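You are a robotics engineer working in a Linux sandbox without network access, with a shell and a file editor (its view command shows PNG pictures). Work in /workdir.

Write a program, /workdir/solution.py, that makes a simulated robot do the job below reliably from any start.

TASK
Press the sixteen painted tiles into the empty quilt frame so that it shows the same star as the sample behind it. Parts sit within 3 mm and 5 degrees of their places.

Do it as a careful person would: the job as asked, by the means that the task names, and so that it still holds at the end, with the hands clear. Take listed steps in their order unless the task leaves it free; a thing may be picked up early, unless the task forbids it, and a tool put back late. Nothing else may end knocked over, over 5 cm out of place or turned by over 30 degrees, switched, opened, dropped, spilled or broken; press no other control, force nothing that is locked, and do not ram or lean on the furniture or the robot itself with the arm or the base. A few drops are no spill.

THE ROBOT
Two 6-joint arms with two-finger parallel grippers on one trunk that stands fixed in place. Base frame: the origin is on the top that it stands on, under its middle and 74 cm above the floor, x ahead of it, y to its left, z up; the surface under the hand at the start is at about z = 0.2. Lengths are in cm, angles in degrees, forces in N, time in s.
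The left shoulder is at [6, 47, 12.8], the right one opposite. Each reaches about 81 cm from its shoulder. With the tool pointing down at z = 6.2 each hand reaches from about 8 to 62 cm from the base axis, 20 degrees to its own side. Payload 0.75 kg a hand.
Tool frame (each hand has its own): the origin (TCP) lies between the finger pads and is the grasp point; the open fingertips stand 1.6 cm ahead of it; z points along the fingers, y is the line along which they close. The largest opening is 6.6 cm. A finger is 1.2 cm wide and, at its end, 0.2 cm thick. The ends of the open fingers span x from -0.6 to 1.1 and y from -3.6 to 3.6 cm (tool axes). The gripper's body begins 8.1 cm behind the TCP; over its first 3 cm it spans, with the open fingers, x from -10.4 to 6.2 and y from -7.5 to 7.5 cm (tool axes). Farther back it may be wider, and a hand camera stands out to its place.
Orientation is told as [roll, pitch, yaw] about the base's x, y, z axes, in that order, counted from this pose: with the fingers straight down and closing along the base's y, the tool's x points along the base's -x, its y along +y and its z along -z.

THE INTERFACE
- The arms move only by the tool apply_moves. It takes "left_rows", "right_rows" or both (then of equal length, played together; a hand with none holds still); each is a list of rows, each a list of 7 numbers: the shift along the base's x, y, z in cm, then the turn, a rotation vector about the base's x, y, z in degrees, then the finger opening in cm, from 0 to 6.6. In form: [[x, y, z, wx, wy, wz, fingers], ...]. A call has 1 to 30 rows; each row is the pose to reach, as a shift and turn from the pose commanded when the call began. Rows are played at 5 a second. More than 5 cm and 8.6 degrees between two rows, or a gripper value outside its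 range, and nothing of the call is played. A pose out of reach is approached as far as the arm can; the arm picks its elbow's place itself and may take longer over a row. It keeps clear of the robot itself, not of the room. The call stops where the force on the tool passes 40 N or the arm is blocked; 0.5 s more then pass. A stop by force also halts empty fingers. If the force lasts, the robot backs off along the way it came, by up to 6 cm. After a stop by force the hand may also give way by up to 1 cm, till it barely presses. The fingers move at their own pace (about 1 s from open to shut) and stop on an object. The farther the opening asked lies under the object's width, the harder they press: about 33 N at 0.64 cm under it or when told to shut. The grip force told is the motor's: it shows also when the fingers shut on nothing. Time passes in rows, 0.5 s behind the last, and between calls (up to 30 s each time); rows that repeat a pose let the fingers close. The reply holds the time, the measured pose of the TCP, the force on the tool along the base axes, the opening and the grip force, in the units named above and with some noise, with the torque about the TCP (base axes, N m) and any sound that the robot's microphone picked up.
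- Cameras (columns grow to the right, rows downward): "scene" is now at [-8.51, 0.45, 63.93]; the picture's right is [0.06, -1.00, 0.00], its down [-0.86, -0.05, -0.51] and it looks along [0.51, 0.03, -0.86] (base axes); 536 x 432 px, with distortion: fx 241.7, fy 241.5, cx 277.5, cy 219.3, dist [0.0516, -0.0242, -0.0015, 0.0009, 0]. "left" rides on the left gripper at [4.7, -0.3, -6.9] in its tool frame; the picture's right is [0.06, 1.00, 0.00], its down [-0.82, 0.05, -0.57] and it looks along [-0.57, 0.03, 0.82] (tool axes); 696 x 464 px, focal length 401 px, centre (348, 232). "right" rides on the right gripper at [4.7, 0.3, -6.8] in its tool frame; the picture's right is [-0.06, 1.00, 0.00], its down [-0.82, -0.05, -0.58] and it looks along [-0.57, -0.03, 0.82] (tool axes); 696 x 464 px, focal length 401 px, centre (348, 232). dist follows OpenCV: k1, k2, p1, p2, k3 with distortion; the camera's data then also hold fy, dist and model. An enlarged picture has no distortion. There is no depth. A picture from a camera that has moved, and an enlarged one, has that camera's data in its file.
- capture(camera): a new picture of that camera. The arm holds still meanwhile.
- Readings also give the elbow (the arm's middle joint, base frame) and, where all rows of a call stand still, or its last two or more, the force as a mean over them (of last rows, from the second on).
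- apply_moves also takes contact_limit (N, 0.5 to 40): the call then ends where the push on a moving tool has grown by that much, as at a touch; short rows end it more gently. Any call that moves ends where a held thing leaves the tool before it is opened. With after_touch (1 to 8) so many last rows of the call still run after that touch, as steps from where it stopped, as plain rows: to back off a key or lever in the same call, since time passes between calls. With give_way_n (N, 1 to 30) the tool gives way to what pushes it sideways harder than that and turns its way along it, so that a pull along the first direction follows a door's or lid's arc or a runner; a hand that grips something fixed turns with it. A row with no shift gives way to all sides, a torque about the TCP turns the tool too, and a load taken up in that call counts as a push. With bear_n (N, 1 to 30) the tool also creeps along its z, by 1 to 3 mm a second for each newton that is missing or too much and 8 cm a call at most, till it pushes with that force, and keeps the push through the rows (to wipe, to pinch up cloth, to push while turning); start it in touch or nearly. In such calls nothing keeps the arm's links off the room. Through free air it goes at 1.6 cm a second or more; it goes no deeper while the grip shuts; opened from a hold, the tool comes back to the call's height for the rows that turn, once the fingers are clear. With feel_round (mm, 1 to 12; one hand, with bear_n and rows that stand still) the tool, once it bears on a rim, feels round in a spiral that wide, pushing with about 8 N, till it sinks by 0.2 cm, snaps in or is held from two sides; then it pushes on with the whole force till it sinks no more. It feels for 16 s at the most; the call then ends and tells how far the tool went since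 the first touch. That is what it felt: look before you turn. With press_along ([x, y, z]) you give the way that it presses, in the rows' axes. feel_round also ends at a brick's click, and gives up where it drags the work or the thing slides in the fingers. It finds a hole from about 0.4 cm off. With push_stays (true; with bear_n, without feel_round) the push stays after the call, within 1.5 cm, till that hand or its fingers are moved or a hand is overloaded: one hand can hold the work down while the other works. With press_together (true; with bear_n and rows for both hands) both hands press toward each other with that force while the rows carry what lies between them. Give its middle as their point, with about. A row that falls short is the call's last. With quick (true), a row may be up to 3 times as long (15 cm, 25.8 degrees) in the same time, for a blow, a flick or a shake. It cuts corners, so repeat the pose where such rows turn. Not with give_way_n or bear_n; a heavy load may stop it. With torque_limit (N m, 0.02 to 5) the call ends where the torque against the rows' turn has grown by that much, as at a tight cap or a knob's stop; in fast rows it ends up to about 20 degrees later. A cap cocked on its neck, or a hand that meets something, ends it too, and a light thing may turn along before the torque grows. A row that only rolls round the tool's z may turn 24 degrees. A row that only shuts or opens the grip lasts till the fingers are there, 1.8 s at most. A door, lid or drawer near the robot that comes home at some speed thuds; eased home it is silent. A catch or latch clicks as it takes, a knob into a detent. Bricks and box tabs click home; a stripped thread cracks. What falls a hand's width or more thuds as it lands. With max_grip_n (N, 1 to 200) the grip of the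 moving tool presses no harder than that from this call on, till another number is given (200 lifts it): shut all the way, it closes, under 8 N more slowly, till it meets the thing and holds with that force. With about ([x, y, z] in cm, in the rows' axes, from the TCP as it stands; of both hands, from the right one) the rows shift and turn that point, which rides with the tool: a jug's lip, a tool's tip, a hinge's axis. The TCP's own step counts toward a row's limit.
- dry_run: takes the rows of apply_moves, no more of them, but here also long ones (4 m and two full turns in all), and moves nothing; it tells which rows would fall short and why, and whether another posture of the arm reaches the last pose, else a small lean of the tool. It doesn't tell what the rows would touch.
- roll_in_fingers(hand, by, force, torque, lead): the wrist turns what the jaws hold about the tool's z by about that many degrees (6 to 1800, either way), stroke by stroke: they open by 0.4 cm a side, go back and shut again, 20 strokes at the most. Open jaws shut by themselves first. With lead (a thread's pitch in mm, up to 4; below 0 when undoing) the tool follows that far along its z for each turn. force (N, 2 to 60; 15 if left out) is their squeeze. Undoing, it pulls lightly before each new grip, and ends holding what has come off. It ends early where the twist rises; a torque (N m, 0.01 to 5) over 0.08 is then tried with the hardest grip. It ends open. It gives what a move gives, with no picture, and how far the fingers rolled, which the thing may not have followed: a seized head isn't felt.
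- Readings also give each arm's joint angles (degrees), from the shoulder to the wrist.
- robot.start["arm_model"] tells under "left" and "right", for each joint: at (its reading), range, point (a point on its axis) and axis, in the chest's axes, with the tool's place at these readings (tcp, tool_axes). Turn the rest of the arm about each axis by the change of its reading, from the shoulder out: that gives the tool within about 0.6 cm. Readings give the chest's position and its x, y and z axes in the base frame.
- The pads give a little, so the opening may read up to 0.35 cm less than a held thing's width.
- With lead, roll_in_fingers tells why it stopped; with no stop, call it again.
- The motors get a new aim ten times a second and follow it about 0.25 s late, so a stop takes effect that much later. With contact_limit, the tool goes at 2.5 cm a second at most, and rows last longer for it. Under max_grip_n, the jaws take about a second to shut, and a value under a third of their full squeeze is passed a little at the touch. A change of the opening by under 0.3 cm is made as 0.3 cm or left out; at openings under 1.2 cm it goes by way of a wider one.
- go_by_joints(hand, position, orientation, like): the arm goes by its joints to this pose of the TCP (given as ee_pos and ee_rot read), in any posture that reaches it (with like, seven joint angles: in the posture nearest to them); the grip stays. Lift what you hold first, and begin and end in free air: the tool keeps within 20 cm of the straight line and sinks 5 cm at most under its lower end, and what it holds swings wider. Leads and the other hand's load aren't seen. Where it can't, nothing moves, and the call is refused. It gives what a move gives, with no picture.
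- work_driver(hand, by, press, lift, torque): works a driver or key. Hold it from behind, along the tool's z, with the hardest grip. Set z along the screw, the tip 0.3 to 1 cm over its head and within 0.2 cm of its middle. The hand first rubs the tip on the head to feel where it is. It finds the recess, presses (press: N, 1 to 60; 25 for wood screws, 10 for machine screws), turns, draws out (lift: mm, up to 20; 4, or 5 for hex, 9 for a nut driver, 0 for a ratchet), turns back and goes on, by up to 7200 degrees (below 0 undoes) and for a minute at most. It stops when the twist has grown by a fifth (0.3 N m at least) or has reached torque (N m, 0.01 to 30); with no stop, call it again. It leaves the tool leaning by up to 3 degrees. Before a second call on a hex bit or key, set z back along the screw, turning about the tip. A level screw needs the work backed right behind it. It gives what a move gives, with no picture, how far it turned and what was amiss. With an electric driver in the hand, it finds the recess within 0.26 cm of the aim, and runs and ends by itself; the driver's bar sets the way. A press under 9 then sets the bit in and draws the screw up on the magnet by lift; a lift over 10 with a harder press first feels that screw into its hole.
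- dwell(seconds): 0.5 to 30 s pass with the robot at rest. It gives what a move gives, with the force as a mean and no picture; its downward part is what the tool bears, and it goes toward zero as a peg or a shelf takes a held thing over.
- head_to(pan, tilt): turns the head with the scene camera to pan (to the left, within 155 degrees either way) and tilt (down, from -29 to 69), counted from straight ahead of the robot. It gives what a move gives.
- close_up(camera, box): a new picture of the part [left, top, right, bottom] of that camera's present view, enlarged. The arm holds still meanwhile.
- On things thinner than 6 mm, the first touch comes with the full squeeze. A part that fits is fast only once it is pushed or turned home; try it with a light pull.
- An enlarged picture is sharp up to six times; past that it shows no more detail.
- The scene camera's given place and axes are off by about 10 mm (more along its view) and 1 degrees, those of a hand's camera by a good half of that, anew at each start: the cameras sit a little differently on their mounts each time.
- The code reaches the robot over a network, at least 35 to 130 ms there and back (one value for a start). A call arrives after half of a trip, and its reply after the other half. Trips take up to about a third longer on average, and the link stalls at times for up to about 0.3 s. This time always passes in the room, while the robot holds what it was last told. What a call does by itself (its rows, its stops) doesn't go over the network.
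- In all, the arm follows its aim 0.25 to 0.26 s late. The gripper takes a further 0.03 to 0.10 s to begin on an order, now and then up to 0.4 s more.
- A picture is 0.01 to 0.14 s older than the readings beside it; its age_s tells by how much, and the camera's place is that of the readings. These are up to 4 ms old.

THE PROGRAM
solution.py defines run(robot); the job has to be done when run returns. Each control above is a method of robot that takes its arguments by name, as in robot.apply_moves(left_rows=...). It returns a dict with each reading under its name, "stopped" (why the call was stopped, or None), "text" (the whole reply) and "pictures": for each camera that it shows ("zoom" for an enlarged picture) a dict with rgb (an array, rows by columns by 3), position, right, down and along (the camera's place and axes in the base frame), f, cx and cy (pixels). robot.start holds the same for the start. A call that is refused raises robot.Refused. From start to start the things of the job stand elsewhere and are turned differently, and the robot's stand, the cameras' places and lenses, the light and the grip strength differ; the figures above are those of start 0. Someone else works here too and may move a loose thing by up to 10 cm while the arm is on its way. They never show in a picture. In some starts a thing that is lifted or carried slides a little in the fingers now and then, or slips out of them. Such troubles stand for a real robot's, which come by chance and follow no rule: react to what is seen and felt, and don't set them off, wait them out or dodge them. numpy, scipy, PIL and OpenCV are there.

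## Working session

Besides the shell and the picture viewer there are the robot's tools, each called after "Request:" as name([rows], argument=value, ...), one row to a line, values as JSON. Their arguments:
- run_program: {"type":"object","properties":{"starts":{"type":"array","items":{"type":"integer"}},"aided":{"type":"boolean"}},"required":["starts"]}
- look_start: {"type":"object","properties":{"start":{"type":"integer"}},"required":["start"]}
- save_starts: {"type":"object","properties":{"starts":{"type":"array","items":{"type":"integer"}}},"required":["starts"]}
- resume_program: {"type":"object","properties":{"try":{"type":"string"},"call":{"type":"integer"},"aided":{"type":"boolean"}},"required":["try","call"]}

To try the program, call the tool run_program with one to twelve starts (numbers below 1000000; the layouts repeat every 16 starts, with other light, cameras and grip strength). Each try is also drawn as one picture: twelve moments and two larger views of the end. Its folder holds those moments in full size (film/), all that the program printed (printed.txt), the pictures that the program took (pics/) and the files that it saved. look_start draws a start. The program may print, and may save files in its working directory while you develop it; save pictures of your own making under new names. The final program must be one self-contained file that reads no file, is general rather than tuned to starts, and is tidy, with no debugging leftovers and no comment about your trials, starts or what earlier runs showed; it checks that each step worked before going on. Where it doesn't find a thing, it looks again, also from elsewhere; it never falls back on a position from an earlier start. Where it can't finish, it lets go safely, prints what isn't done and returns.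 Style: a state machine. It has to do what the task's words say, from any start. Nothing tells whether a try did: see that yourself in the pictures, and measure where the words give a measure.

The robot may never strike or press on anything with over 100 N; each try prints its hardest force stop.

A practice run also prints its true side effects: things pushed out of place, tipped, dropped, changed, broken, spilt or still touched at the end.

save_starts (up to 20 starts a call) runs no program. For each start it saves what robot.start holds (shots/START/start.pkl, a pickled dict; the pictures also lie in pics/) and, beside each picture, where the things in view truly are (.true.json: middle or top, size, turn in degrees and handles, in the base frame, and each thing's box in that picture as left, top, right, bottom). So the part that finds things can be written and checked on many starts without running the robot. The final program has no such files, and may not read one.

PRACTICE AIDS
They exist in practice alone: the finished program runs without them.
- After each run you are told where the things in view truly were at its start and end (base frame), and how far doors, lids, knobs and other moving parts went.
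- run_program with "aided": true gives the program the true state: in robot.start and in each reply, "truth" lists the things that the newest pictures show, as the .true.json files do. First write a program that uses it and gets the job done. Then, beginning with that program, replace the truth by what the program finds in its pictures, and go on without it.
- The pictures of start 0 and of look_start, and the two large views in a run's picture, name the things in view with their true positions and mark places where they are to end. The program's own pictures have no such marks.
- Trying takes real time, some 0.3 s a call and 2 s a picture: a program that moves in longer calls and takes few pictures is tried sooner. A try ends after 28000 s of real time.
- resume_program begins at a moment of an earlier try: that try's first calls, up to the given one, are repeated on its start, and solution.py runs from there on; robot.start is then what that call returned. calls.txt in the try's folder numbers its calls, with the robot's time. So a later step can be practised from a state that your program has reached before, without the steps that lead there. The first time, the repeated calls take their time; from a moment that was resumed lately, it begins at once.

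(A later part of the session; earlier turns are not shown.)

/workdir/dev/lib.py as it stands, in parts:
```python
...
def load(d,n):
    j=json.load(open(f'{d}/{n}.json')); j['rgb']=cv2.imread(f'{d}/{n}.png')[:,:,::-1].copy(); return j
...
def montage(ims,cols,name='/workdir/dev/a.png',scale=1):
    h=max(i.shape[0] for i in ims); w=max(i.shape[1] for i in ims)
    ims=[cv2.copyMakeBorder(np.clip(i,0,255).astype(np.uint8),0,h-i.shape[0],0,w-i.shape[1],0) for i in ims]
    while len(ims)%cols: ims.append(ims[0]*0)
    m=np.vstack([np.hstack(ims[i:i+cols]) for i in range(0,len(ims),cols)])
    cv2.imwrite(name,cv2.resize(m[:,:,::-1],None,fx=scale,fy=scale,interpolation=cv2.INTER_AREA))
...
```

Request:
save_starts(starts=[360,361,362,363,364,365,366,367,368,369,370,371,372,373,374,375,376,377,378,379])

```text
shots/360: start.pkl, pics/000_scene.true.json, pics/000_right.true.json, pics/000_left.true.json
shots/361: start.pkl, pics/000_scene.true.json, pics/000_right.true.json, pics/000_left.true.json
shots/362: start.pkl, pics/000_scene.true.json, pics/000_right.true.json, pics/000_left.true.json
shots/363: start.pkl, pics/000_scene.true.json, pics/000_right.true.json, pics/000_left.true.json
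shots/364: start.pkl, pics/000_scene.true.json, pics/000_right.true.json, pics/000_left.true.json
shots/365: start.pkl, pics/000_scene.true.json, pics/000_right.true.json, pics/000_left.true.json
shots/366: start.pkl, pics/000_scene.true.json, pics/000_right.true.json, pics/000_left.true.json
shots/367: start.pkl, pics/000_scene.true.json, pics/000_right.true.json, pics/000_left.true.json
shots/368: start.pkl, pics/000_scene.true.json, pics/000_right.true.json, pics/000_left.true.json
shots/369: start.pkl, pics/000_scene.true.json, pics/000_right.true.json, pics/000_left.true.json
shots/370: start.pkl, pics/000_scene.true.json, pics/000_right.true.json, pics/000_left.true.json
shots/371: start.pkl, pics/000_scene.true.json, pics/000_right.true.json, pics/000_left.true.json
shots/372: start.pkl, pics/000_scene.true.json, pics/000_right.true.json, pics/000_left.true.json
shots/373: start.pkl, pics/000_scene.true.json, pics/000_right.true.json, pics/000_left.true.json
shots/374: start.pkl, pics/000_scene.true.json, pics/000_right.true.json, pics/000_left.true.json
shots/375: start.pkl, pics/000_scene.true.json, pics/000_right.true.json, pics/000_left.true.json
shots/376: start.pkl, pics/000_scene.true.json, pics/000_right.true.json, pics/000_left.true.json
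shots/377: start.pkl, pics/000_scene.true.json, pics/000_right.true.json, pics/000_left.true.json
shots/378: start.pkl, pics/000_scene.true.json, pics/000_right.true.json, pics/000_left.true.json
shots/379: start.pkl, pics/000_scene.true.json, pics/000_right.true.json, pics/000_left.true.json
```

```bash
cd /workdir; python3 - <<'EOF'
exec(open('/workdir/dev/lib.py').read())
d='runs/019_start201/pics'
montage([load(d,n)['rgb'] for n in ('000_scene','005_scene','006_zoom','007_zoom')]+[load(d,os.path.basename(f)[:-4])['rgb'] for f in sorted(glob.glob(d+'/*t.png'))[8:12]],4,scale=.6)
EOF
```

```text
(no output)
```

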